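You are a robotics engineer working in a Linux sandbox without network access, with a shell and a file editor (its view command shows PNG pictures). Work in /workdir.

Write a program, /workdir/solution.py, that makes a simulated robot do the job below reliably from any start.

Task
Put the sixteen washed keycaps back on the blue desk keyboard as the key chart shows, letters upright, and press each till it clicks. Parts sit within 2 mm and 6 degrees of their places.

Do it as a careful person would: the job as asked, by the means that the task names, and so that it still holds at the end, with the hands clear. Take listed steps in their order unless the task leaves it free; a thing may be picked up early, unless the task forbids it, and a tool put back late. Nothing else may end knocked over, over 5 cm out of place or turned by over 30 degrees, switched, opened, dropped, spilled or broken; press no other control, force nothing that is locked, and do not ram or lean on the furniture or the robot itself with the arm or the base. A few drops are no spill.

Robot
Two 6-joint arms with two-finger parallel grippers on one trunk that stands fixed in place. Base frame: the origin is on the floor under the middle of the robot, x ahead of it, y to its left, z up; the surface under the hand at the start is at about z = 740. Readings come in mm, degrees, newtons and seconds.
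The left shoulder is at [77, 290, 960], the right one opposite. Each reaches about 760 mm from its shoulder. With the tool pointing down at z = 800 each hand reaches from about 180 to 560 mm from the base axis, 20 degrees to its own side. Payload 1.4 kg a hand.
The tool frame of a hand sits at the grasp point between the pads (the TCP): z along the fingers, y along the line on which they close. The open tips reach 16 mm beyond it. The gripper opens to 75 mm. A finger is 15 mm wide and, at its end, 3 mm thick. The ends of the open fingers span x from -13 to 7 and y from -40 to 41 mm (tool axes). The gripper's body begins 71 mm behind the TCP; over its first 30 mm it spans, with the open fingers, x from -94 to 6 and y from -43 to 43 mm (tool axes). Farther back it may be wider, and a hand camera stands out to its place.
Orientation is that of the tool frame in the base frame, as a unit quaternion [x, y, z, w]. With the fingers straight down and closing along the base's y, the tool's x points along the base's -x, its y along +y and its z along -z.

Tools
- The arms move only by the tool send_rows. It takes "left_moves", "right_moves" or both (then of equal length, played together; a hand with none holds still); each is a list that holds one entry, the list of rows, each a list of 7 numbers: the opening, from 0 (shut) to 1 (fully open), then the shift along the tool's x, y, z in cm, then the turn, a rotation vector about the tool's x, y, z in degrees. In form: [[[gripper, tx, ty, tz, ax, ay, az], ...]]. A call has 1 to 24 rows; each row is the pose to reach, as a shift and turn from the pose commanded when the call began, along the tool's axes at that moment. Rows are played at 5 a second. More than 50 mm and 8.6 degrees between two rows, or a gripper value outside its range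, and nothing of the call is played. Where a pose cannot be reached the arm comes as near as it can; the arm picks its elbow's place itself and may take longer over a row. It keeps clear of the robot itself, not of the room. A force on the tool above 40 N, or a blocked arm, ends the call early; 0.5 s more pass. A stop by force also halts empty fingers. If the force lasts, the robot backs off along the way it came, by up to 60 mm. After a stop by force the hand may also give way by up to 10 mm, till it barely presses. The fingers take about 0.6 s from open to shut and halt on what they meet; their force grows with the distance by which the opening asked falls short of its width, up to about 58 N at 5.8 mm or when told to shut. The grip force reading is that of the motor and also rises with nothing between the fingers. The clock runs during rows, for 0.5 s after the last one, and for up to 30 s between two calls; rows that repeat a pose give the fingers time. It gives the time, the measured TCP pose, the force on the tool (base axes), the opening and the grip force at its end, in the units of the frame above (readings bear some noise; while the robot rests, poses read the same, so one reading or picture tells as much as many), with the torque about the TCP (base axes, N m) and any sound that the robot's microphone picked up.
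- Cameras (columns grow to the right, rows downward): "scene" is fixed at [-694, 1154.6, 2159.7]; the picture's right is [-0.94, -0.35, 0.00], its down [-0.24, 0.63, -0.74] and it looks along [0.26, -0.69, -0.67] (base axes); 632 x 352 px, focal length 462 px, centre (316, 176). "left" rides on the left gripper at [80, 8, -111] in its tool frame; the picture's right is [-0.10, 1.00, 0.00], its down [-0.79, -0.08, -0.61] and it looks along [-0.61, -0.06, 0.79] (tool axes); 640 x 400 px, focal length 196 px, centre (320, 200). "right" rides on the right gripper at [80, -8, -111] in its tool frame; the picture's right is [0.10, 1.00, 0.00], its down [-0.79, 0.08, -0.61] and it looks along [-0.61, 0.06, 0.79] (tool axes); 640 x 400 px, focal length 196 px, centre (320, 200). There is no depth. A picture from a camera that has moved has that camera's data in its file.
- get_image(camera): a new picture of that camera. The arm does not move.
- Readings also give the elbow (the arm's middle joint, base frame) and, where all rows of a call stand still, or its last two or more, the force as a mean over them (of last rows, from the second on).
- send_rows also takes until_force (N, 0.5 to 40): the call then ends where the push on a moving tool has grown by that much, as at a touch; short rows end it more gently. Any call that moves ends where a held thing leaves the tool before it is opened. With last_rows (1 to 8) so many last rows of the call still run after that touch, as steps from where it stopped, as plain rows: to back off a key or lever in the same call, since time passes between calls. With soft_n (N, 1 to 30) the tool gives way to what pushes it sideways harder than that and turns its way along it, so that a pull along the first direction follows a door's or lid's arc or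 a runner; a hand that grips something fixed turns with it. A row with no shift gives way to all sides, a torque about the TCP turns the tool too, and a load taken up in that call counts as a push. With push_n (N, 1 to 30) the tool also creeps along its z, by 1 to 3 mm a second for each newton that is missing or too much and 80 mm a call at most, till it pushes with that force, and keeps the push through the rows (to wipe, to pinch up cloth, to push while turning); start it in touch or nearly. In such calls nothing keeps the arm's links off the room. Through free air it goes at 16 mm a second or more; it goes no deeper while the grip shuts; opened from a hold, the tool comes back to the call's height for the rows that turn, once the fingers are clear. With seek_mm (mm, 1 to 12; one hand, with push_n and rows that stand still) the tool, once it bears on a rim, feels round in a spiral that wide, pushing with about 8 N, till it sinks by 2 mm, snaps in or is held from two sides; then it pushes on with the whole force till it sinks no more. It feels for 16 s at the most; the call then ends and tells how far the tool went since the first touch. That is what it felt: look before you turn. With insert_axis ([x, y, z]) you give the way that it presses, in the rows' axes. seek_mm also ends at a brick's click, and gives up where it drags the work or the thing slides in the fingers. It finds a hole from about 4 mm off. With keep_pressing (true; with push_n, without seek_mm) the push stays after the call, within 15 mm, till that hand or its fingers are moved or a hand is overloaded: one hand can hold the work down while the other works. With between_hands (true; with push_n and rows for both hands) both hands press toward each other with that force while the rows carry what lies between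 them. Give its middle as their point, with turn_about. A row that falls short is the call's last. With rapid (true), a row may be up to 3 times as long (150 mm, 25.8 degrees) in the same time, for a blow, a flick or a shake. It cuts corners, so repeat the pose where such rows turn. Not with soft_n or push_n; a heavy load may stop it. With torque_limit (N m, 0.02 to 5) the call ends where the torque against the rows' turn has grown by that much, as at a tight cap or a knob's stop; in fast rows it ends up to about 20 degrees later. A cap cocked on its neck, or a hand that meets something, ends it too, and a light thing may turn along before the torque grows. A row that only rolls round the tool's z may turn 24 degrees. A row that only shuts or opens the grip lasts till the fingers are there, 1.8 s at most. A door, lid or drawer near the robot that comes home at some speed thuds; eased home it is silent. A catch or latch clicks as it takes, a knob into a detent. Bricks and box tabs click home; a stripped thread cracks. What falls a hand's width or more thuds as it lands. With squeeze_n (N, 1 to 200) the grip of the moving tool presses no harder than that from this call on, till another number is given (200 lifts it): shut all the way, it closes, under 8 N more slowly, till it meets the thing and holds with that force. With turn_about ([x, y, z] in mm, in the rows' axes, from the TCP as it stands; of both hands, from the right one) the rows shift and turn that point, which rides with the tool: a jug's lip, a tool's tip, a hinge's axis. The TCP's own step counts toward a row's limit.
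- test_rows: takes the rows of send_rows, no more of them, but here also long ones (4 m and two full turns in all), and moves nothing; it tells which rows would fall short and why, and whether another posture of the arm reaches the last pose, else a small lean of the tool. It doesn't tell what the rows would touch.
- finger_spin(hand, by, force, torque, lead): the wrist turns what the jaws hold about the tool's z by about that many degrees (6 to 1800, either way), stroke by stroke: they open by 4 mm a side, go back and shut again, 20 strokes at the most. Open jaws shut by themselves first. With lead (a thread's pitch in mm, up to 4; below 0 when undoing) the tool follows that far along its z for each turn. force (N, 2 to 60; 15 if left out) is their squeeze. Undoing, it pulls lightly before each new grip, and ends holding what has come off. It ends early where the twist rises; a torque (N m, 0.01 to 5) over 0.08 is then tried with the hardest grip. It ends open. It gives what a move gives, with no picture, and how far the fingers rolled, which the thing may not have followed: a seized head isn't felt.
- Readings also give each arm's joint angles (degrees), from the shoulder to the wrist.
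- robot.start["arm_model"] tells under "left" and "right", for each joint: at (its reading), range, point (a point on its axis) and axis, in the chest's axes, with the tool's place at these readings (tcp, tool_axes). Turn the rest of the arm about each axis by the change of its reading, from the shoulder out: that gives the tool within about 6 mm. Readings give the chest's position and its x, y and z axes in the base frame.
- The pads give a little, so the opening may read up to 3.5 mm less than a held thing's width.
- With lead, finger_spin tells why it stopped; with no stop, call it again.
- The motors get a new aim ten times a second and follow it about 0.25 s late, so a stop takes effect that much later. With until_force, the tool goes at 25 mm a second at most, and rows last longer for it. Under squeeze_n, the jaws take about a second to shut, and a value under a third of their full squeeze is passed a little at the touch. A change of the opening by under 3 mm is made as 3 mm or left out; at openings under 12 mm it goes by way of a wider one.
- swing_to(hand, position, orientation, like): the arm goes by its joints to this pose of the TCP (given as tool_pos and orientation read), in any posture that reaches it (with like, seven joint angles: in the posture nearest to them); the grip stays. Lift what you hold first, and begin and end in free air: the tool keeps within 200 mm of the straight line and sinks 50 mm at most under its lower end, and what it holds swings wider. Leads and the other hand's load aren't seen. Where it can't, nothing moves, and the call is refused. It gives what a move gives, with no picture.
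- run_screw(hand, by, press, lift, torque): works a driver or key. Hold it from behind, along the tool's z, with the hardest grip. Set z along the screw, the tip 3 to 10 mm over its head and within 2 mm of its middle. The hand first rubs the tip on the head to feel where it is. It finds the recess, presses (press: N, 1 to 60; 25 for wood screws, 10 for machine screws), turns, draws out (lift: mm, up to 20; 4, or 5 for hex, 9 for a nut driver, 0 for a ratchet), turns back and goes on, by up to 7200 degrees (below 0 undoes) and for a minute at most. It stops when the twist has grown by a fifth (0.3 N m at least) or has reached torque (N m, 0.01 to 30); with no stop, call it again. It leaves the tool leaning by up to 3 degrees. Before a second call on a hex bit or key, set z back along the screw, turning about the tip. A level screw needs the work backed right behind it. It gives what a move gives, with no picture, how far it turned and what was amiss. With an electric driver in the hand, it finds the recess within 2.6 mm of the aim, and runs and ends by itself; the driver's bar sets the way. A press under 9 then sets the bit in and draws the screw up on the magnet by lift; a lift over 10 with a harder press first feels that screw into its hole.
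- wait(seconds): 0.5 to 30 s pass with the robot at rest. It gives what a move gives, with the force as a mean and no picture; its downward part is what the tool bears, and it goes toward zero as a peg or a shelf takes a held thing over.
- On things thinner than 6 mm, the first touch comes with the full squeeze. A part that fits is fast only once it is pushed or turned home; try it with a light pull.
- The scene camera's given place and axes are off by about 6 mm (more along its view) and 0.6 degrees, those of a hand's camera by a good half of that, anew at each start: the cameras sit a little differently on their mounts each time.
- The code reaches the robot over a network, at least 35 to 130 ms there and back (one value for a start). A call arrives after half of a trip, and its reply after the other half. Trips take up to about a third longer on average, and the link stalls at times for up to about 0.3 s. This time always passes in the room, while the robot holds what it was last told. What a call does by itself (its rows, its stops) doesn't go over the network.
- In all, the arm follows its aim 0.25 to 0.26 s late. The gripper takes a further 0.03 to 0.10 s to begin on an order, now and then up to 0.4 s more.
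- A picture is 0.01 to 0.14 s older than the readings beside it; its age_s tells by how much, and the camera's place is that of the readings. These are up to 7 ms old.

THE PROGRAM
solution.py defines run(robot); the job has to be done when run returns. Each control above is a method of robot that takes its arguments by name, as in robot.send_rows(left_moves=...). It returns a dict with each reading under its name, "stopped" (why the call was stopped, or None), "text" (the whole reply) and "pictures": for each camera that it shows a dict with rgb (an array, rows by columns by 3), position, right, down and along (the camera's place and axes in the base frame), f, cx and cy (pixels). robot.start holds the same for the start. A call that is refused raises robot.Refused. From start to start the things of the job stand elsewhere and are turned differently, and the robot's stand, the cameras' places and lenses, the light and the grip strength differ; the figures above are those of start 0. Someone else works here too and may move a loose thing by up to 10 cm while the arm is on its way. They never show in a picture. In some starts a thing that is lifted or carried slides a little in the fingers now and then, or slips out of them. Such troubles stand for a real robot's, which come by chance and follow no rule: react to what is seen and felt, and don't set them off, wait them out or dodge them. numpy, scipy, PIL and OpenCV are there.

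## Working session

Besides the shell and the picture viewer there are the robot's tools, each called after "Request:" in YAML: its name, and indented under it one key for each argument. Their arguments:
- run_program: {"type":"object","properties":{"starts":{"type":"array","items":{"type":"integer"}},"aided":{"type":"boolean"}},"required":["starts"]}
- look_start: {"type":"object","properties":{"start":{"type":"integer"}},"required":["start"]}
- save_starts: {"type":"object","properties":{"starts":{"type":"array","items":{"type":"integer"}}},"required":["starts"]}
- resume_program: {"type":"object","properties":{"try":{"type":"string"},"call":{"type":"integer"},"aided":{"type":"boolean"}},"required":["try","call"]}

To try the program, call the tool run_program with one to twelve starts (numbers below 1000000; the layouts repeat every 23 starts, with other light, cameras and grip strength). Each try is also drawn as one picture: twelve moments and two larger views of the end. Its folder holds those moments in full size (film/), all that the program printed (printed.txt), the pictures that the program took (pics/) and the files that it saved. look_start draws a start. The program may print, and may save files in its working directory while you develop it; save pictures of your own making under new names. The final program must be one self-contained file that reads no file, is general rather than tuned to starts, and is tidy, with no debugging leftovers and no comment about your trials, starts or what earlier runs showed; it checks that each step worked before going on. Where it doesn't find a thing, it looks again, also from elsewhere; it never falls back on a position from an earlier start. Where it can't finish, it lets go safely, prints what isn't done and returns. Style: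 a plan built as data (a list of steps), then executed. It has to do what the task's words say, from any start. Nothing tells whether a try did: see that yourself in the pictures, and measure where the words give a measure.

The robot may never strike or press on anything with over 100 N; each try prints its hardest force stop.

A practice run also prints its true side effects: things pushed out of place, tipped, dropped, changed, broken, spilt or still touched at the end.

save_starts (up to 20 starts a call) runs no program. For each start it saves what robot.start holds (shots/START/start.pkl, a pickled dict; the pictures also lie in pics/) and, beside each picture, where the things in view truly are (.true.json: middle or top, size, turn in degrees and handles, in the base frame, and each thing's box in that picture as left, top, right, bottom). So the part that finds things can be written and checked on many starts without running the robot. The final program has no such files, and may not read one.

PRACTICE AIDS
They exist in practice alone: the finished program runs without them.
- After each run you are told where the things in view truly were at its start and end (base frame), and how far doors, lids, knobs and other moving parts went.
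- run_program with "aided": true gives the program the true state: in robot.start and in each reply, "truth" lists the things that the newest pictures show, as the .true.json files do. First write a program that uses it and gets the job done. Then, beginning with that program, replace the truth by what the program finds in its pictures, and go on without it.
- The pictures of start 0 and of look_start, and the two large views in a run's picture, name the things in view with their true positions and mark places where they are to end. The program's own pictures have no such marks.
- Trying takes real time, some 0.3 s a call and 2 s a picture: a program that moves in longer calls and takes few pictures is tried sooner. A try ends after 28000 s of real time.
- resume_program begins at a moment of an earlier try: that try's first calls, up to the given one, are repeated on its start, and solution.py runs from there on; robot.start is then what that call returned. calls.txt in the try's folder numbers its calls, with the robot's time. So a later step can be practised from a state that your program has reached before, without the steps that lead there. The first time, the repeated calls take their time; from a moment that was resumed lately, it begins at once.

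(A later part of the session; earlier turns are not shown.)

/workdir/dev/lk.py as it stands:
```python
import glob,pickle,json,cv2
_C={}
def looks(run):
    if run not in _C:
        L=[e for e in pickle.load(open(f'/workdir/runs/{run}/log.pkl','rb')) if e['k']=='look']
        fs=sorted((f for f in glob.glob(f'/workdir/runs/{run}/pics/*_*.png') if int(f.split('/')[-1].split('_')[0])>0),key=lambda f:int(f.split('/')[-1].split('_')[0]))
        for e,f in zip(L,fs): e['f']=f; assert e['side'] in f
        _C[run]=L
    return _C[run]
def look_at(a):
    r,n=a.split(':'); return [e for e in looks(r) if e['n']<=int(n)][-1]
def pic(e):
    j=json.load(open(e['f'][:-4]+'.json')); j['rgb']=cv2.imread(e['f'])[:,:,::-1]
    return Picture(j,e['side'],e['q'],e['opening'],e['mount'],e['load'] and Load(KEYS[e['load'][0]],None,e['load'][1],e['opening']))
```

Request:
run_program:
  starts: [2300,2301,2302,2303,2304,2305,2306,2307,2308,2309,2310,2311]

```text
start 2300: the program ran to its end; ended at 1630 s after 731 calls; force stops 0; side effects: none; picture: runs/064_start2300/film.png
truly, at the start (base frame, mm): blue desk keyboard middle [335.0, 152.0, 753.0], turned -82.0 degrees; three keycap middle [349.0, -50.0, 745.0], turned 21.0 degrees; seven keycap middle [383.0, 368.0, 745.0], turned -117.0 degrees; back keycap middle [285.0, -187.0, 745.0], turned -177.0 degrees; tab keycap middle [500.0, -84.0, 745.0], turned 105.0 degrees; letter w keycap middle [374.0, -231.0, 745.0], turned -125.0 degrees; letter r keycap middle [471.0, 137.0, 745.0], turned -90.0 degrees; letter y keycap middle [537.0, 97.0, 745.0], turned -118.0 degrees; letter p keycap middle [562.0, -247.0, 745.0], turned -61.0 degrees; letter d keycap middle [579.0, 165.0, 745.0], turned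 -118.0 degrees; letter g keycap middle [437.0, -89.0, 745.0], turned -143.0 degrees; letter k keycap middle [477.0, 88.0, 745.0], turned -147.0 degrees; enter keycap middle [502.0, -137.0, 745.0], turned 167.0 degrees; letter c keycap middle [503.0, 13.0, 745.0], turned 1.0 degrees; letter b keycap middle [498.0, 192.0, 745.0], turned 15.0 degrees; letter m keycap middle [632.0, 7.0, 745.0], turned -170.0 degrees
truly, at the end (base frame, mm): blue desk keyboard middle [334.0, 152.0, 753.0], turned -82.0 degrees; seven keycap middle [372.0, 157.0, 761.0], turned -83.0 degrees; back keycap middle [388.0, 34.0, 761.0], turned -82.0 degrees; tab keycap middle [336.0, 282.0, 761.0], turned -82.0 degrees; letter y keycap middle [352.0, 164.0, 761.0], turned -82.0 degrees; letter p keycap middle [362.0, 88.0, 761.0], turned -82.0 degrees; letter k keycap middle [339.0, 119.0, 761.0], turned -82.0 degrees; enter keycap middle [350.0, 31.0, 761.0], turned -82.0 degrees; letter m keycap middle [318.0, 125.0, 761.0], turned -83.0 degrees; space bar middle [295.0, 158.0, 761.0], turned 97.0 degrees; green lithium cell middle [458.0, 460.0, 754.0], turned 180.0 degrees; green lithium cell middle [458.0, 410.0, 754.0], turned 0.0 degrees; green lithium cell middle [458.0, 510.0, 754.0], turned 180.0 degrees; pink cell rest middle [458.0, 460.0, 744.0], turned -90.0 degrees; green guard board middle [556.0, 465.0, 754.0], turned -90.0 degrees; pink board rack middle [556.0, 465.0, 745.0], turned -90.0 degrees
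16 of 16 caps have clicked home.

start 2301: the program ran to its end; ended at 2074 s after 901 calls; force stops 0; side effects: none; picture: runs/064_start2301/film.png
truly, at the start (base frame, mm): blue desk keyboard middle [470.0, -50.0, 753.0], turned -89.0 degrees; three keycap middle [319.0, -376.0, 745.0], turned -123.0 degrees; seven keycap middle [543.0, 170.0, 745.0], turned -4.0 degrees; back keycap middle [597.0, -107.0, 745.0], turned 137.0 degrees; tab keycap middle [351.0, -233.0, 745.0], turned -17.0 degrees; letter w keycap middle [378.0, -22.0, 745.0], turned 153.0 degrees; letter r keycap middle [211.0, 93.0, 745.0], turned -128.0 degrees; letter y keycap middle [323.0, 38.0, 745.0], turned -76.0 degrees; letter p keycap middle [365.0, -102.0, 745.0], turned 26.0 degrees; letter d keycap middle [556.0, 111.0, 745.0], turned 106.0 degrees; letter g keycap middle [559.0, -199.0, 745.0], turned -47.0 degrees; letter k keycap middle [347.0, -335.0, 745.0], turned -53.0 degrees; enter keycap middle [569.0, 20.0, 745.0], turned 175.0 degrees; letter b keycap middle [310.0, -29.0, 745.0], turned -83.0 degrees; letter m keycap middle [507.0, 247.0, 745.0], turned 117.0 degrees; space bar middle [587.0, -343.0, 745.0], turned -95.0 degrees
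truly, at the end (base frame, mm): blue desk keyboard middle [470.0, -51.0, 753.0], turned -89.0 degrees; three keycap middle [507.0, 26.0, 761.0], turned -89.0 degrees; seven keycap middle [508.0, -50.0, 761.0], turned -89.0 degrees; back keycap middle [509.0, -174.0, 761.0], turned -90.0 degrees; tab keycap middle [487.0, 78.0, 761.0], turned -89.0 degrees; letter w keycap middle [488.0, 35.0, 761.0], turned -89.0 degrees; letter r keycap middle [488.0, -3.0, 761.0], turned -90.0 degrees; letter y keycap middle [489.0, -41.0, 761.0], turned -89.0 degrees; letter p keycap middle [489.0, -117.0, 761.0], turned -90.0 degrees; letter d keycap middle [469.0, 11.0, 761.0], turned -88.0 degrees; letter g keycap middle [469.0, -27.0, 761.0], turned -90.0 degrees; letter k keycap middle [470.0, -84.0, 761.0], turned -90.0 degrees; enter keycap middle [471.0, -172.0, 761.0], turned -90.0 degrees; letter c keycap middle [450.0, 2.0, 761.0], turned -90.0 degrees; letter b keycap middle [450.0, -37.0, 761.0], turned -89.0 degrees; letter m keycap middle [451.0, -75.0, 761.0], turned -89.0 degrees
16 of 16 caps have clicked home.

start 2302: the program ran to its end; ended at 1426 s after 615 calls; force stops 0; side effects: none; picture: runs/064_start2302/film.png
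truly, at the start (base frame, mm): blue desk keyboard middle [410.0, -110.0, 753.0], turned 94.0 degrees; three keycap middle [201.0, -88.0, 745.0], turned 113.0 degrees; seven keycap middle [579.0, 68.0, 745.0], turned 126.0 degrees; back keycap middle [383.0, -403.0, 745.0], turned 6.0 degrees; tab keycap middle [567.0, 142.0, 745.0], turned 66.0 degrees; letter w keycap middle [573.0, -350.0, 745.0], turned 137.0 degrees; letter r keycap middle [236.0, 10.0, 745.0], turned 83.0 degrees; letter y keycap middle [373.0, 161.0, 745.0], turned -143.0 degrees; letter p keycap middle [580.0, -221.0, 745.0], turned 39.0 degrees; letter d keycap middle [259.0, 158.0, 745.0], turned 99.0 degrees; letter g keycap middle [625.0, -145.0, 745.0], turned 15.0 degrees; letter k keycap middle [628.0, -68.0, 745.0], turned -105.0 degrees; enter keycap middle [336.0, 97.0, 745.0], turned -7.0 degrees; letter c keycap middle [569.0, 21.0, 745.0], turned 81.0 degrees; letter b keycap middle [405.0, -351.0, 745.0], turned 173.0 degrees; letter m keycap middle [518.0, 194.0, 745.0], turned -177.0 degrees
truly, at the end (base frame, mm): blue desk keyboard middle [410.0, -110.0, 753.0], turned 94.0 degrees; three keycap middle [378.0, -189.0, 761.0], turned 94.0 degrees; seven keycap middle [372.0, -113.0, 761.0], turned 95.0 degrees; back keycap middle [362.0, 11.0, 761.0], turned 95.0 degrees; tab keycap middle [401.0, -240.0, 761.0], turned 94.0 degrees; letter w keycap middle [398.0, -197.0, 761.0], turned 93.0 degrees; letter r keycap middle [395.0, -159.0, 761.0], turned 95.0 degrees; letter y keycap middle [392.0, -121.0, 761.0], turned 94.0 degrees; letter p keycap middle [386.0, -45.0, 761.0], turned 94.0 degrees; letter d keycap middle [415.0, -172.0, 761.0], turned 95.0 degrees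; letter g keycap middle [412.0, -134.0, 761.0], turned 93.0 degrees; letter k keycap middle [407.0, -77.0, 761.0], turned 95.0 degrees; enter keycap middle [401.0, 11.0, 761.0], turned 95.0 degrees; letter c keycap middle [433.0, -161.0, 761.0], turned 95.0 degrees; letter b keycap middle [430.0, -123.0, 761.0], turned 95.0 degrees; letter m keycap middle [427.0, -85.0, 761.0], turned 95.0 degrees
16 of 16 caps have clicked home.

start 2303: the program ran to its end; ended at 1615 s after 694 calls; force stops 0; side effects: none; picture: runs/064_start2303/film.png
truly, at the start (base frame, mm): blue desk keyboard middle [417.0, 1.0, 753.0], turned -90.0 degrees; three keycap middle [217.0, -55.0, 745.0], turned -117.0 degrees; back keycap middle [582.0, -154.0, 745.0], turned 110.0 degrees; tab keycap middle [217.0, 17.0, 745.0], turned 179.0 degrees; letter w keycap middle [336.0, -309.0, 745.0], turned 26.0 degrees; letter r keycap middle [301.0, 18.0, 745.0], turned 87.0 degrees; letter y keycap middle [234.0, 60.0, 745.0], turned -81.0 degrees; letter p keycap middle [407.0, -339.0, 745.0], turned -21.0 degrees; letter d keycap middle [295.0, 77.0, 745.0], turned 153.0 degrees; letter g keycap middle [448.0, -239.0, 745.0], turned 78.0 degrees; letter k keycap middle [579.0, -90.0, 745.0], turned -53.0 degrees; enter keycap middle [309.0, -140.0, 745.0], turned 173.0 degrees; letter c keycap middle [234.0, 233.0, 745.0], turned -130.0 degrees; letter b keycap middle [516.0, 158.0, 745.0], turned 131.0 degrees; letter m keycap middle [637.0, 200.0, 745.0], turned -65.0 degrees; space bar middle [466.0, 250.0, 745.0], turned 174.0 degrees
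truly, at the end (base frame, mm): blue desk keyboard middle [417.0, 1.0, 753.0], turned -90.0 degrees; three keycap middle [455.0, 77.0, 761.0], turned -90.0 degrees; seven keycap middle [455.0, 1.0, 761.0], turned -89.0 degrees; back keycap middle [456.0, -123.0, 761.0], turned -90.0 degrees; tab keycap middle [435.0, 130.0, 761.0], turned -89.0 degrees; letter w keycap middle [435.0, 87.0, 761.0], turned -89.0 degrees; letter r keycap middle [436.0, 49.0, 761.0], turned -89.0 degrees; letter y keycap middle [436.0, 10.0, 761.0], turned -90.0 degrees; letter p keycap middle [437.0, -66.0, 761.0], turned -89.0 degrees; letter d keycap middle [417.0, 63.0, 761.0], turned -90.0 degrees; letter g keycap middle [417.0, 25.0, 761.0], turned -89.0 degrees; letter k keycap middle [417.0, -33.0, 761.0], turned -89.0 degrees; enter keycap middle [418.0, -121.0, 761.0], turned -89.0 degrees; letter c keycap middle [398.0, 53.0, 761.0], turned -89.0 degrees; letter b keycap middle [398.0, 15.0, 761.0], turned -90.0 degrees; letter m keycap middle [398.0, -23.0, 761.0], turned -91.0 degrees
16 of 16 caps have clicked home.

start 2304: the program ran to its end; ended at 1613 s after 700 calls; force stops 0; side effects: none; picture: runs/064_start2304/film.png
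truly, at the start (base frame, mm): blue desk keyboard middle [289.0, 2.0, 753.0], turned 38.0 degrees; three keycap middle [301.0, -249.0, 745.0], turned 63.0 degrees; seven keycap middle [595.0, 0.0, 745.0], turned 105.0 degrees; back keycap middle [386.0, -188.0, 745.0], turned 16.0 degrees; tab keycap middle [437.0, -388.0, 745.0], turned 55.0 degrees; letter w keycap middle [513.0, -220.0, 745.0], turned -95.0 degrees; letter r keycap middle [576.0, 351.0, 745.0], turned 115.0 degrees; letter y keycap middle [514.0, 237.0, 745.0], turned 151.0 degrees; letter p keycap middle [252.0, -166.0, 745.0], turned -77.0 degrees; letter d keycap middle [490.0, 304.0, 745.0], turned -115.0 degrees; letter g keycap middle [588.0, -67.0, 745.0], turned 117.0 degrees; letter k keycap middle [246.0, -204.0, 745.0], turned -63.0 degrees; enter keycap middle [495.0, 137.0, 745.0], turned -103.0 degrees; letter c keycap middle [528.0, 46.0, 745.0], turned -103.0 degrees; letter b keycap middle [443.0, -309.0, 745.0], turned -151.0 degrees; letter m keycap middle [442.0, 256.0, 745.0], turned 94.0 degrees
truly, at the end (base frame, mm): blue desk keyboard middle [309.0, -21.0, 753.0], turned 41.0 degrees; three keycap middle [226.0, -42.0, 761.0], turned 41.0 degrees; seven keycap middle [284.0, 7.0, 761.0], turned 40.0 degrees; back keycap middle [378.0, 88.0, 761.0], turned 41.0 degrees; tab keycap middle [199.0, -91.0, 761.0], turned 41.0 degrees; letter w keycap middle [232.0, -63.0, 761.0], turned 41.0 degrees; letter r keycap middle [260.0, -38.0, 761.0], turned 41.0 degrees; letter y keycap middle [289.0, -13.0, 761.0], turned 41.0 degrees; letter p keycap middle [347.0, 36.0, 761.0], turned 40.0 degrees; letter d keycap middle [262.0, -62.0, 761.0], turned 41.0 degrees;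 letter g keycap middle [291.0, -37.0, 761.0], turned 41.0 degrees; letter k keycap middle [334.0, 0.0, 761.0], turned 40.0 degrees; enter keycap middle [401.0, 58.0, 761.0], turned 41.0 degrees; letter c keycap middle [282.0, -70.0, 761.0], turned 42.0 degrees; letter b keycap middle [311.0, -45.0, 761.0], turned 41.0 degrees; letter m keycap middle [339.0, -20.0, 761.0], turned 40.0 degrees
16 of 16 caps have clicked home.

start 2305: the program ran to its end; ended at 1335 s after 623 calls; force stops 0; side effects: none; picture: runs/064_start2305/film.png
truly, at the start (base frame, mm): blue desk keyboard middle [472.0, 100.0, 753.0], turned -90.0 degrees; three keycap middle [367.0, -40.0, 745.0], turned -137.0 degrees; seven keycap middle [302.0, 229.0, 745.0], turned -77.0 degrees; back keycap middle [273.0, 45.0, 745.0], turned 131.0 degrees; tab keycap middle [622.0, 37.0, 745.0], turned -158.0 degrees; letter w keycap middle [549.0, 18.0, 745.0], turned -95.0 degrees; letter r keycap middle [572.0, 223.0, 745.0], turned -122.0 degrees; letter y keycap middle [456.0, 301.0, 745.0], turned 69.0 degrees; letter p keycap middle [566.0, -43.0, 745.0], turned -10.0 degrees; letter d keycap middle [377.0, 81.0, 745.0], turned -116.0 degrees; letter g keycap middle [399.0, -102.0, 745.0], turned -130.0 degrees; enter keycap middle [279.0, 110.0, 745.0], turned 142.0 degrees; letter c keycap middle [672.0, 88.0, 745.0], turned 100.0 degrees; letter b keycap middle [469.0, -105.0, 745.0], turned -131.0 degrees; letter m keycap middle [342.0, 126.0, 745.0], turned 22.0 degrees; space bar middle [580.0, 349.0, 745.0], turned 149.0 degrees
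truly, at the end (base frame, mm): blue desk keyboard middle [471.0, 100.0, 753.0], turned -90.0 degrees; three keycap middle [509.0, 176.0, 761.0], turned -90.0 degrees; seven keycap middle [509.0, 100.0, 761.0], turned -88.0 degrees; back keycap middle [509.0, -24.0, 761.0], turned -90.0 degrees; tab keycap middle [490.0, 229.0, 761.0], turned -89.0 degrees; letter w keycap middle [490.0, 186.0, 761.0], turned -89.0 degrees; letter r keycap middle [490.0, 148.0, 761.0], turned -90.0 degrees; letter y keycap middle [490.0, 110.0, 761.0], turned -90.0 degrees; letter p keycap middle [490.0, 33.0, 761.0], turned -91.0 degrees; letter d keycap middle [471.0, 162.0, 761.0], turned -90.0 degrees; letter g keycap middle [471.0, 124.0, 761.0], turned -90.0 degrees; letter k keycap middle [471.0, 67.0, 761.0], turned -90.0 degrees; enter keycap middle [471.0, -21.0, 761.0], turned -90.0 degrees; letter c keycap middle [452.0, 152.0, 761.0], turned -89.0 degrees; letter b keycap middle [452.0, 114.0, 761.0], turned -90.0 degrees; letter m keycap middle [452.0, 76.0, 761.0], turned -90.0 degrees
16 of 16 caps have clicked home.

start 2306: the program ran to its end; ended at 2799 s after 1221 calls; force stops 0; side effects: none; picture: runs/064_start2306/film.png
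truly, at the start (base frame, mm): blue desk keyboard middle [464.0, 42.0, 753.0], turned -94.0 degrees; three keycap middle [441.0, -322.0, 745.0], turned 115.0 degrees; seven keycap middle [227.0, 196.0, 745.0], turned -39.0 degrees; back keycap middle [560.0, -324.0, 745.0], turned 107.0 degrees; tab keycap middle [556.0, -93.0, 745.0], turned -78.0 degrees; letter w keycap middle [565.0, -200.0, 745.0], turned -147.0 degrees; letter r keycap middle [667.0, 158.0, 745.0], turned -78.0 degrees; letter y keycap middle [629.0, 324.0, 745.0], turned 159.0 degrees; letter p keycap middle [565.0, -145.0, 745.0], turned 76.0 degrees; letter d keycap middle [256.0, 79.0, 745.0], turned 100.0 degrees; letter g keycap middle [457.0, -182.0, 745.0], turned 17.0 degrees; letter k keycap middle [503.0, -326.0, 745.0], turned 58.0 degrees; enter keycap middle [356.0, 67.0, 745.0], turned 114.0 degrees; letter c keycap middle [589.0, 170.0, 745.0], turned 52.0 degrees; letter b keycap middle [340.0, -18.0, 745.0], turned -49.0 degrees; letter m keycap middle [564.0, 101.0, 745.0], turned 144.0 degrees
truly, at the end (base frame, mm): blue desk keyboard middle [463.0, 43.0, 753.0], turned -93.0 degrees; three keycap middle [505.0, 117.0, 761.0], turned -94.0 degrees; seven keycap middle [501.0, 40.0, 761.0], turned -93.0 degrees; back keycap middle [494.0, -83.0, 761.0], turned -94.0 degrees; tab keycap middle [489.0, 170.0, 761.0], turned -93.0 degrees; letter w keycap middle [487.0, 127.0, 761.0], turned -95.0 degrees; letter r keycap middle [485.0, 89.0, 761.0], turned -93.0 degrees; letter y keycap middle [483.0, 51.0, 761.0], turned -94.0 degrees; letter p keycap middle [478.0, -25.0, 761.0], turned -94.0 degrees; letter d keycap middle [467.0, 104.0, 761.0], turned -94.0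 degrees; letter g keycap middle [464.0, 66.0, 761.0], turned -92.0 degrees; letter k keycap middle [461.0, 9.0, 761.0], turned -94.0 degrees; enter keycap middle [456.0, -79.0, 761.0], turned -93.0 degrees; letter c keycap middle [447.0, 96.0, 761.0], turned -93.0 degrees; letter b keycap middle [445.0, 58.0, 761.0], turned -94.0 degrees; letter m keycap middle [443.0, 20.0, 761.0], turned -95.0 degrees
16 of 16 caps have clicked home.

start 2307: the program ran to its end; ended at 1339 s after 603 calls; force stops 0; side effects: none; picture: runs/064_start2307/film.png
truly, at the start (base frame, mm): blue desk keyboard middle [416.0, 27.0, 753.0], turned -91.0 degrees; three keycap middle [273.0, -252.0, 745.0], turned -71.0 degrees; seven keycap middle [507.0, 49.0, 745.0], turned -119.0 degrees; back keycap middle [392.0, -319.0, 745.0], turned -92.0 degrees; tab keycap middle [264.0, -182.0, 745.0], turned 124.0 degrees; letter w keycap middle [581.0, -112.0, 745.0], turned -38.0 degrees; letter r keycap middle [544.0, 252.0, 745.0], turned 160.0 degrees; letter y keycap middle [495.0, 240.0, 745.0], turned 114.0 degrees; letter p keycap middle [308.0, -158.0, 745.0], turned -175.0 degrees; letter d keycap middle [595.0, 236.0, 745.0], turned -61.0 degrees; letter g keycap middle [268.0, 67.0, 745.0], turned -105.0 degrees; letter k keycap middle [460.0, -152.0, 745.0], turned 137.0 degrees; enter keycap middle [417.0, 294.0, 745.0], turned 106.0 degrees; letter c keycap middle [519.0, 141.0, 745.0], turned 124.0 degrees; letter b keycap middle [415.0, -183.0, 745.0], turned -3.0 degrees; letter m keycap middle [329.0, 316.0, 745.0], turned -64.0 degrees
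truly, at the end (base frame, mm): blue desk keyboard middle [416.0, 28.0, 753.0], turned -91.0 degrees; three keycap middle [455.0, 103.0, 761.0], turned -91.0 degrees; seven keycap middle [454.0, 27.0, 761.0], turned -91.0 degrees; back keycap middle [451.0, -97.0, 761.0], turned -92.0 degrees; tab keycap middle [438.0, 156.0, 761.0], turned -91.0 degrees; letter w keycap middle [437.0, 113.0, 761.0], turned -91.0 degrees; letter r keycap middle [436.0, 75.0, 761.0], turned -92.0 degrees; letter y keycap middle [435.0, 37.0, 761.0], turned -91.0 degrees; letter p keycap middle [434.0, -39.0, 761.0], turned -91.0 degrees; letter d keycap middle [417.0, 90.0, 761.0], turned -92.0 degrees; letter g keycap middle [416.0, 51.0, 761.0], turned -91.0 degrees; letter k keycap middle [415.0, -6.0, 761.0], turned -91.0 degrees; enter keycap middle [413.0, -94.0, 761.0], turned -90.0 degrees; letter c keycap middle [398.0, 80.0, 761.0], turned -91.0 degrees; letter b keycap middle [397.0, 42.0, 761.0], turned -91.0 degrees; letter m keycap middle [396.0, 4.0, 761.0], turned -92.0 degrees
16 of 16 caps have clicked home.

start 2308: the program ran to its end; ended at 1713 s after 731 calls; force stops 0; side effects: none; picture: runs/064_start2308/film.png
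truly, at the start (base frame, mm): blue desk keyboard middle [480.0, 46.0, 753.0], turned -91.0 degrees; three keycap middle [577.0, 75.0, 745.0], turned -160.0 degrees; seven keycap middle [477.0, 278.0, 745.0], turned -124.0 degrees; back keycap middle [293.0, -148.0, 745.0], turned -97.0 degrees; tab keycap middle [623.0, -58.0, 745.0], turned 148.0 degrees; letter w keycap middle [357.0, 37.0, 745.0], turned 22.0 degrees; letter r keycap middle [520.0, 352.0, 745.0], turned -149.0 degrees; letter y keycap middle [657.0, 56.0, 745.0], turned 123.0 degrees; letter p keycap middle [520.0, -198.0, 745.0], turned -116.0 degrees; letter d keycap middle [629.0, 4.0, 745.0], turned -34.0 degrees; letter g keycap middle [317.0, -50.0, 745.0], turned -147.0 degrees; letter k keycap middle [460.0, -320.0, 745.0], turned 102.0 degrees; enter keycap middle [656.0, 193.0, 745.0], turned -17.0 degrees; letter c keycap middle [693.0, 113.0, 745.0], turned -122.0 degrees; letter b keycap middle [318.0, -98.0, 745.0], turned -103.0 degrees; letter m keycap middle [297.0, 225.0, 745.0], turned 59.0 degrees
truly, at the end (base frame, mm): blue desk keyboard middle [478.0, 46.0, 753.0], turned -91.0 degrees; three keycap middle [517.0, 122.0, 761.0], turned -91.0 degrees; seven keycap middle [516.0, 46.0, 761.0], turned -91.0 degrees; back keycap middle [514.0, -78.0, 761.0], turned -91.0 degrees; tab keycap middle [499.0, 175.0, 761.0], turned -91.0 degrees; letter w keycap middle [498.0, 132.0, 761.0], turned -91.0 degrees; letter r keycap middle [498.0, 94.0, 761.0], turned -90.0 degrees; letter y keycap middle [497.0, 55.0, 761.0], turned -90.0 degrees; letter p keycap middle [496.0, -21.0, 761.0], turned -90.0 degrees; letter d keycap middle [479.0, 108.0, 761.0], turned -91.0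 degrees; letter g keycap middle [478.0, 70.0, 761.0], turned -91.0 degrees; letter k keycap middle [477.0, 13.0, 761.0], turned -91.0 degrees; enter keycap middle [476.0, -75.0, 761.0], turned -91.0 degrees; letter c keycap middle [460.0, 99.0, 761.0], turned -90.0 degrees; letter b keycap middle [459.0, 61.0, 761.0], turned -91.0 degrees; letter m keycap middle [458.0, 23.0, 761.0], turned -91.0 degrees
16 of 16 caps have clicked home.

start 2309: the program ran to its end; ended at 1573 s after 674 calls; force stops 0; side effects: none; picture: runs/064_start2309/film.png
truly, at the start (base frame, mm): blue desk keyboard middle [428.0, -19.0, 753.0], turned -90.0 degrees; three keycap middle [320.0, -181.0, 745.0], turned -167.0 degrees; seven keycap middle [338.0, -84.0, 745.0], turned 75.0 degrees; back keycap middle [497.0, -370.0, 745.0], turned 158.0 degrees; tab keycap middle [606.0, -275.0, 745.0], turned 15.0 degrees; letter w keycap middle [400.0, -349.0, 745.0], turned 13.0 degrees; letter r keycap middle [575.0, 35.0, 745.0], turned 157.0 degrees; letter y keycap middle [606.0, 172.0, 745.0], turned -141.0 degrees; letter p keycap middle [308.0, -40.0, 745.0], turned 161.0 degrees; letter d keycap middle [270.0, -41.0, 745.0], turned 80.0 degrees; letter g keycap middle [277.0, -234.0, 745.0], turned 14.0 degrees; letter k keycap middle [436.0, -226.0, 745.0], turned -161.0 degrees; enter keycap middle [490.0, 194.0, 745.0], turned -159.0 degrees; letter c keycap middle [566.0, 205.0, 745.0], turned 106.0 degrees; letter b keycap middle [555.0, -197.0, 745.0], turned -149.0 degrees; letter m keycap middle [301.0, -119.0, 745.0], turned -166.0 degrees
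truly, at the end (base frame, mm): blue desk keyboard middle [428.0, -19.0, 753.0], turned -90.0 degrees; three keycap middle [465.0, 57.0, 761.0], turned -90.0 degrees; seven keycap middle [466.0, -19.0, 761.0], turned -90.0 degrees; back keycap middle [467.0, -143.0, 761.0], turned -90.0 degrees; tab keycap middle [446.0, 110.0, 761.0], turned -90.0 degrees; letter w keycap middle [446.0, 67.0, 761.0], turned -89.0 degrees; letter r keycap middle [446.0, 29.0, 761.0], turned -89.0 degrees; letter y keycap middle [447.0, -9.0, 761.0], turned -89.0 degrees; letter p keycap middle [447.0, -86.0, 761.0], turned -90.0 degrees; letter d keycap middle [427.0, 43.0, 761.0], turned -88.0 degrees; letter g keycap middle [427.0, 5.0, 761.0], turned -89.0 degrees; letter k keycap middle [428.0, -53.0, 761.0], turned -90.0 degrees; enter keycap middle [429.0, -141.0, 761.0], turned -89.0 degrees; letter c keycap middle [408.0, 33.0, 761.0], turned -90.0 degrees; letter b keycap middle [408.0, -5.0, 761.0], turned -89.0 degrees; letter m keycap middle [409.0, -43.0, 761.0], turned -90.0 degrees
16 of 16 caps have clicked home.

start 2310: the program ran to its end; ended at 1842 s after 771 calls; force stops 0; side effects: none; picture: runs/064_start2310/film.png
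truly, at the start (base frame, mm): blue desk keyboard middle [513.0, -263.0, 753.0], turned -6.0 degrees; three keycap middle [490.0, 71.0, 745.0], turned -82.0 degrees; seven keycap middle [289.0, 35.0, 745.0], turned -180.0 degrees; back keycap middle [318.0, -267.0, 745.0], turned -23.0 degrees; tab keycap middle [481.0, 131.0, 745.0], turned -149.0 degrees; letter w keycap middle [654.0, 22.0, 745.0], turned 51.0 degrees; letter r keycap middle [416.0, 146.0, 745.0], turned -87.0 degrees; letter y keycap middle [445.0, 44.0, 745.0], turned 162.0 degrees; letter p keycap middle [443.0, -79.0, 745.0], turned -122.0 degrees; letter d keycap middle [344.0, 279.0, 745.0], turned -22.0 degrees; letter g keycap middle [536.0, -24.0, 745.0], turned 57.0 degrees; letter k keycap middle [283.0, -87.0, 745.0], turned 24.0 degrees; enter keycap middle [550.0, -128.0, 745.0], turned 109.0 degrees; letter c keycap middle [398.0, 256.0, 745.0], turned -17.0 degrees; letter b keycap middle [361.0, 10.0, 745.0], turned 154.0 degrees; letter m keycap middle [420.0, -23.0, 745.0], turned -66.0 degrees
truly, at the end (base frame, mm): blue desk keyboard middle [513.0, -262.0, 753.0], turned -6.0 degrees; three keycap middle [441.0, -217.0, 761.0], turned -7.0 degrees; seven keycap middle [517.0, -225.0, 761.0], turned -6.0 degrees; back keycap middle [640.0, -237.0, 761.0], turned -6.0 degrees; tab keycap middle [387.0, -230.0, 761.0], turned -6.0 degrees; letter w keycap middle [430.0, -235.0, 761.0], turned -6.0 degrees; letter r keycap middle [468.0, -239.0, 761.0], turned -6.0 degrees; letter d keycap middle [452.0, -256.0, 761.0], turned -6.0 degrees; enter keycap middle [634.0, -275.0, 761.0], turned -7.0 degrees; space bar middle [497.0, -299.0, 761.0], turned 174.0 degrees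; green lithium cell middle [458.0, 460.0, 754.0], turned 180.0 degrees; pink cell rest middle [458.0, 410.0, 744.0], turned -90.0 degrees; green lithium cell middle [458.0, 360.0, 754.0], turned 0.0 degrees; lower battery shell middle [460.0, 630.0, 746.0], turned -90.0 degrees; green guard board middle [556.0, 415.0, 754.0], turned -90.0 degrees; pink board rack middle [556.0, 415.0, 745.0], turned -90.0 degrees
16 of 16 caps have clicked home.

start 2311: the program ran to its end; ended at 1738 s after 777 calls; force stops 0; side effects: none; picture: runs/064_start2311/film.png
truly, at the start (base frame, mm): blue desk keyboard middle [383.0, 46.0, 753.0], turned -3.0 degrees; three keycap middle [480.0, -247.0, 745.0], turned -170.0 degrees; seven keycap middle [611.0, -21.0, 745.0], turned 42.0 degrees; back keycap middle [535.0, -251.0, 745.0], turned -50.0 degrees; tab keycap middle [332.0, -319.0, 745.0], turned -78.0 degrees; letter w keycap middle [343.0, -77.0, 745.0], turned 40.0 degrees; letter r keycap middle [422.0, 233.0, 745.0], turned 5.0 degrees; letter y keycap middle [621.0, -177.0, 745.0], turned -74.0 degrees; letter p keycap middle [564.0, -102.0, 745.0], turned 21.0 degrees; letter d keycap middle [531.0, -46.0, 745.0], turned 70.0 degrees; letter g keycap middle [436.0, -403.0, 745.0], turned 130.0 degrees; letter k keycap middle [517.0, -203.0, 745.0], turned -77.0 degrees; enter keycap middle [461.0, 163.0, 745.0], turned -126.0 degrees; letter c keycap middle [393.0, 155.0, 745.0], turned 12.0 degrees; letter b keycap middle [287.0, -117.0, 745.0], turned 94.0 degrees; letter m keycap middle [485.0, -106.0, 745.0], turned 160.0 degrees
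truly, at the end (base frame, mm): blue desk keyboard middle [383.0, 46.0, 753.0], turned -3.0 degrees; three keycap middle [308.0, 88.0, 761.0], turned -3.0 degrees; seven keycap middle [385.0, 84.0, 761.0], turned -3.0 degrees; back keycap middle [508.0, 78.0, 761.0], turned -3.0 degrees; letter w keycap middle [298.0, 69.0, 761.0], turned -3.0 degrees; letter r keycap middle [336.0, 67.0, 761.0], turned -3.0 degrees; letter y keycap middle [374.0, 65.0, 761.0], turned -3.0 degrees; letter p keycap middle [450.0, 61.0, 761.0], turned -2.0 degrees; letter d keycap middle [321.0, 49.0, 761.0], turned -3.0 degrees; letter g keycap middle [359.0, 47.0, 761.0], turned -3.0 degrees; letter k keycap middle [416.0, 44.0, 761.0], turned -3.0 degrees; enter keycap middle [504.0, 40.0, 761.0], turned -2.0 degrees; letter c keycap middle [329.0, 29.0, 761.0], turned -3.0 degrees; letter b keycap middle [367.0, 27.0, 761.0], turned -3.0 degrees; letter m keycap middle [405.0, 26.0, 761.0], turned -3.0 degrees; space bar middle [369.0, 8.0, 761.0], turned 177.0 degrees
16 of 16 caps have clicked home.
```

```bash
cd /workdir && cp solution.py final_v8.py && ls runs/064_start2300 runs/064_start2300/film | head -40 && ls runs/064_start2300/pics | wc -l
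```

```text
runs/064_start2300:
calls.txt
film
film.png
pics
printed.txt
solution.py

runs/064_start2300/film:
00_0s.png
01_50s.png
02_91s.png
03_153s.png
04_247s.png
05_391s.png
06_546s.png
07_749s.png
08_930s.png
09_1150s.png
10_1344s.png
11_1630s.png
316
```

View /workdir/runs/064_start2300/film.png

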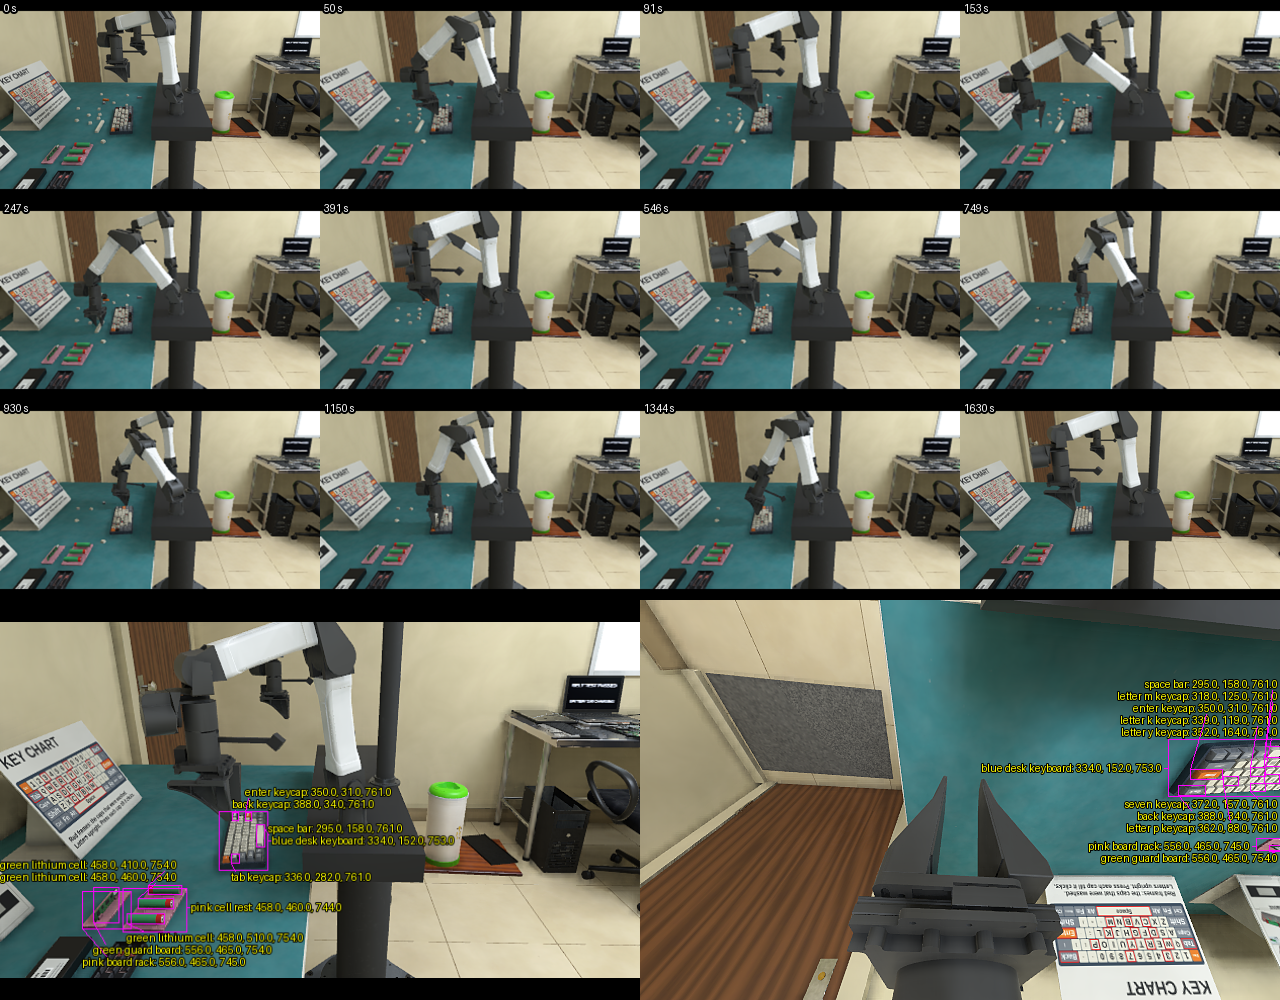

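```bash
cd /workdir && ls runs/064_start2300/pics | tail -8; ls runs/064_start2311/pics | tail -6; cat dev/m.py; grep -n "" runs/064_start2300/calls.txt | tail -5
```

```text
778_left.json
778_left.png
780_left.json
780_left.png
791_left.json
791_left.png
794_left.json
794_left.png
834_left.json
834_left.png
837_left.json
837_left.png
840_left.json
840_left.png
import sys,numpy as np
exec(open('/workdir/dev/lk.py').read())
# montage: m.py scale cols crop(x0,y0,x1,y1|-) run:call ...
S=float(sys.argv[1]); cols=int(sys.argv[2]); crop=None if sys.argv[3]=='-' else list(map(int,sys.argv[3].split(','))); ims=[]
for a in sys.argv[4:]:
    e=look_at(a); im=cv2.imread(e['f'])
    if crop: im=im[crop[1]:crop[3],crop[0]:crop[2]]
    im=cv2.resize(im,None,fx=S,fy=S,interpolation=cv2.INTER_CUBIC if S>1 else cv2.INTER_AREA)
    cv2.putText(im,a.split(':')[0].replace('_start','s')+' %d'%e['n'],(3,14),0,0.5,(0,255,255),1); ims.append(im)
while len(ims)%cols: ims.append(ims[0]*0)
cv2.imwrite('/workdir/v/a.png',np.vstack([np.hstack(ims[i:i+cols]) for i in range(0,len(ims),cols)]))
727:727 1622.4 s get_image
728:728 1624.3 s send_rows
729:729 1625.5 s send_rows
730:730 1625.5 s get_image
731:731 1630.4 s send_rows
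```

```bash
cd /workdir && python3 - <<'E'
import cv2,glob,numpy as np
ims=[]
for r in ('2300','2311'):
    fs=sorted(glob.glob(f'runs/064_start{r}/pics/*.png'))[-4:]
    ims+= [cv2.imread(f) for f in fs[:3]]
cv2.imwrite('v/a.png',np.vstack([np.hstack(ims[i:i+2]) for i in range(0,6,2)]))
E
```

```text
(no output)
```

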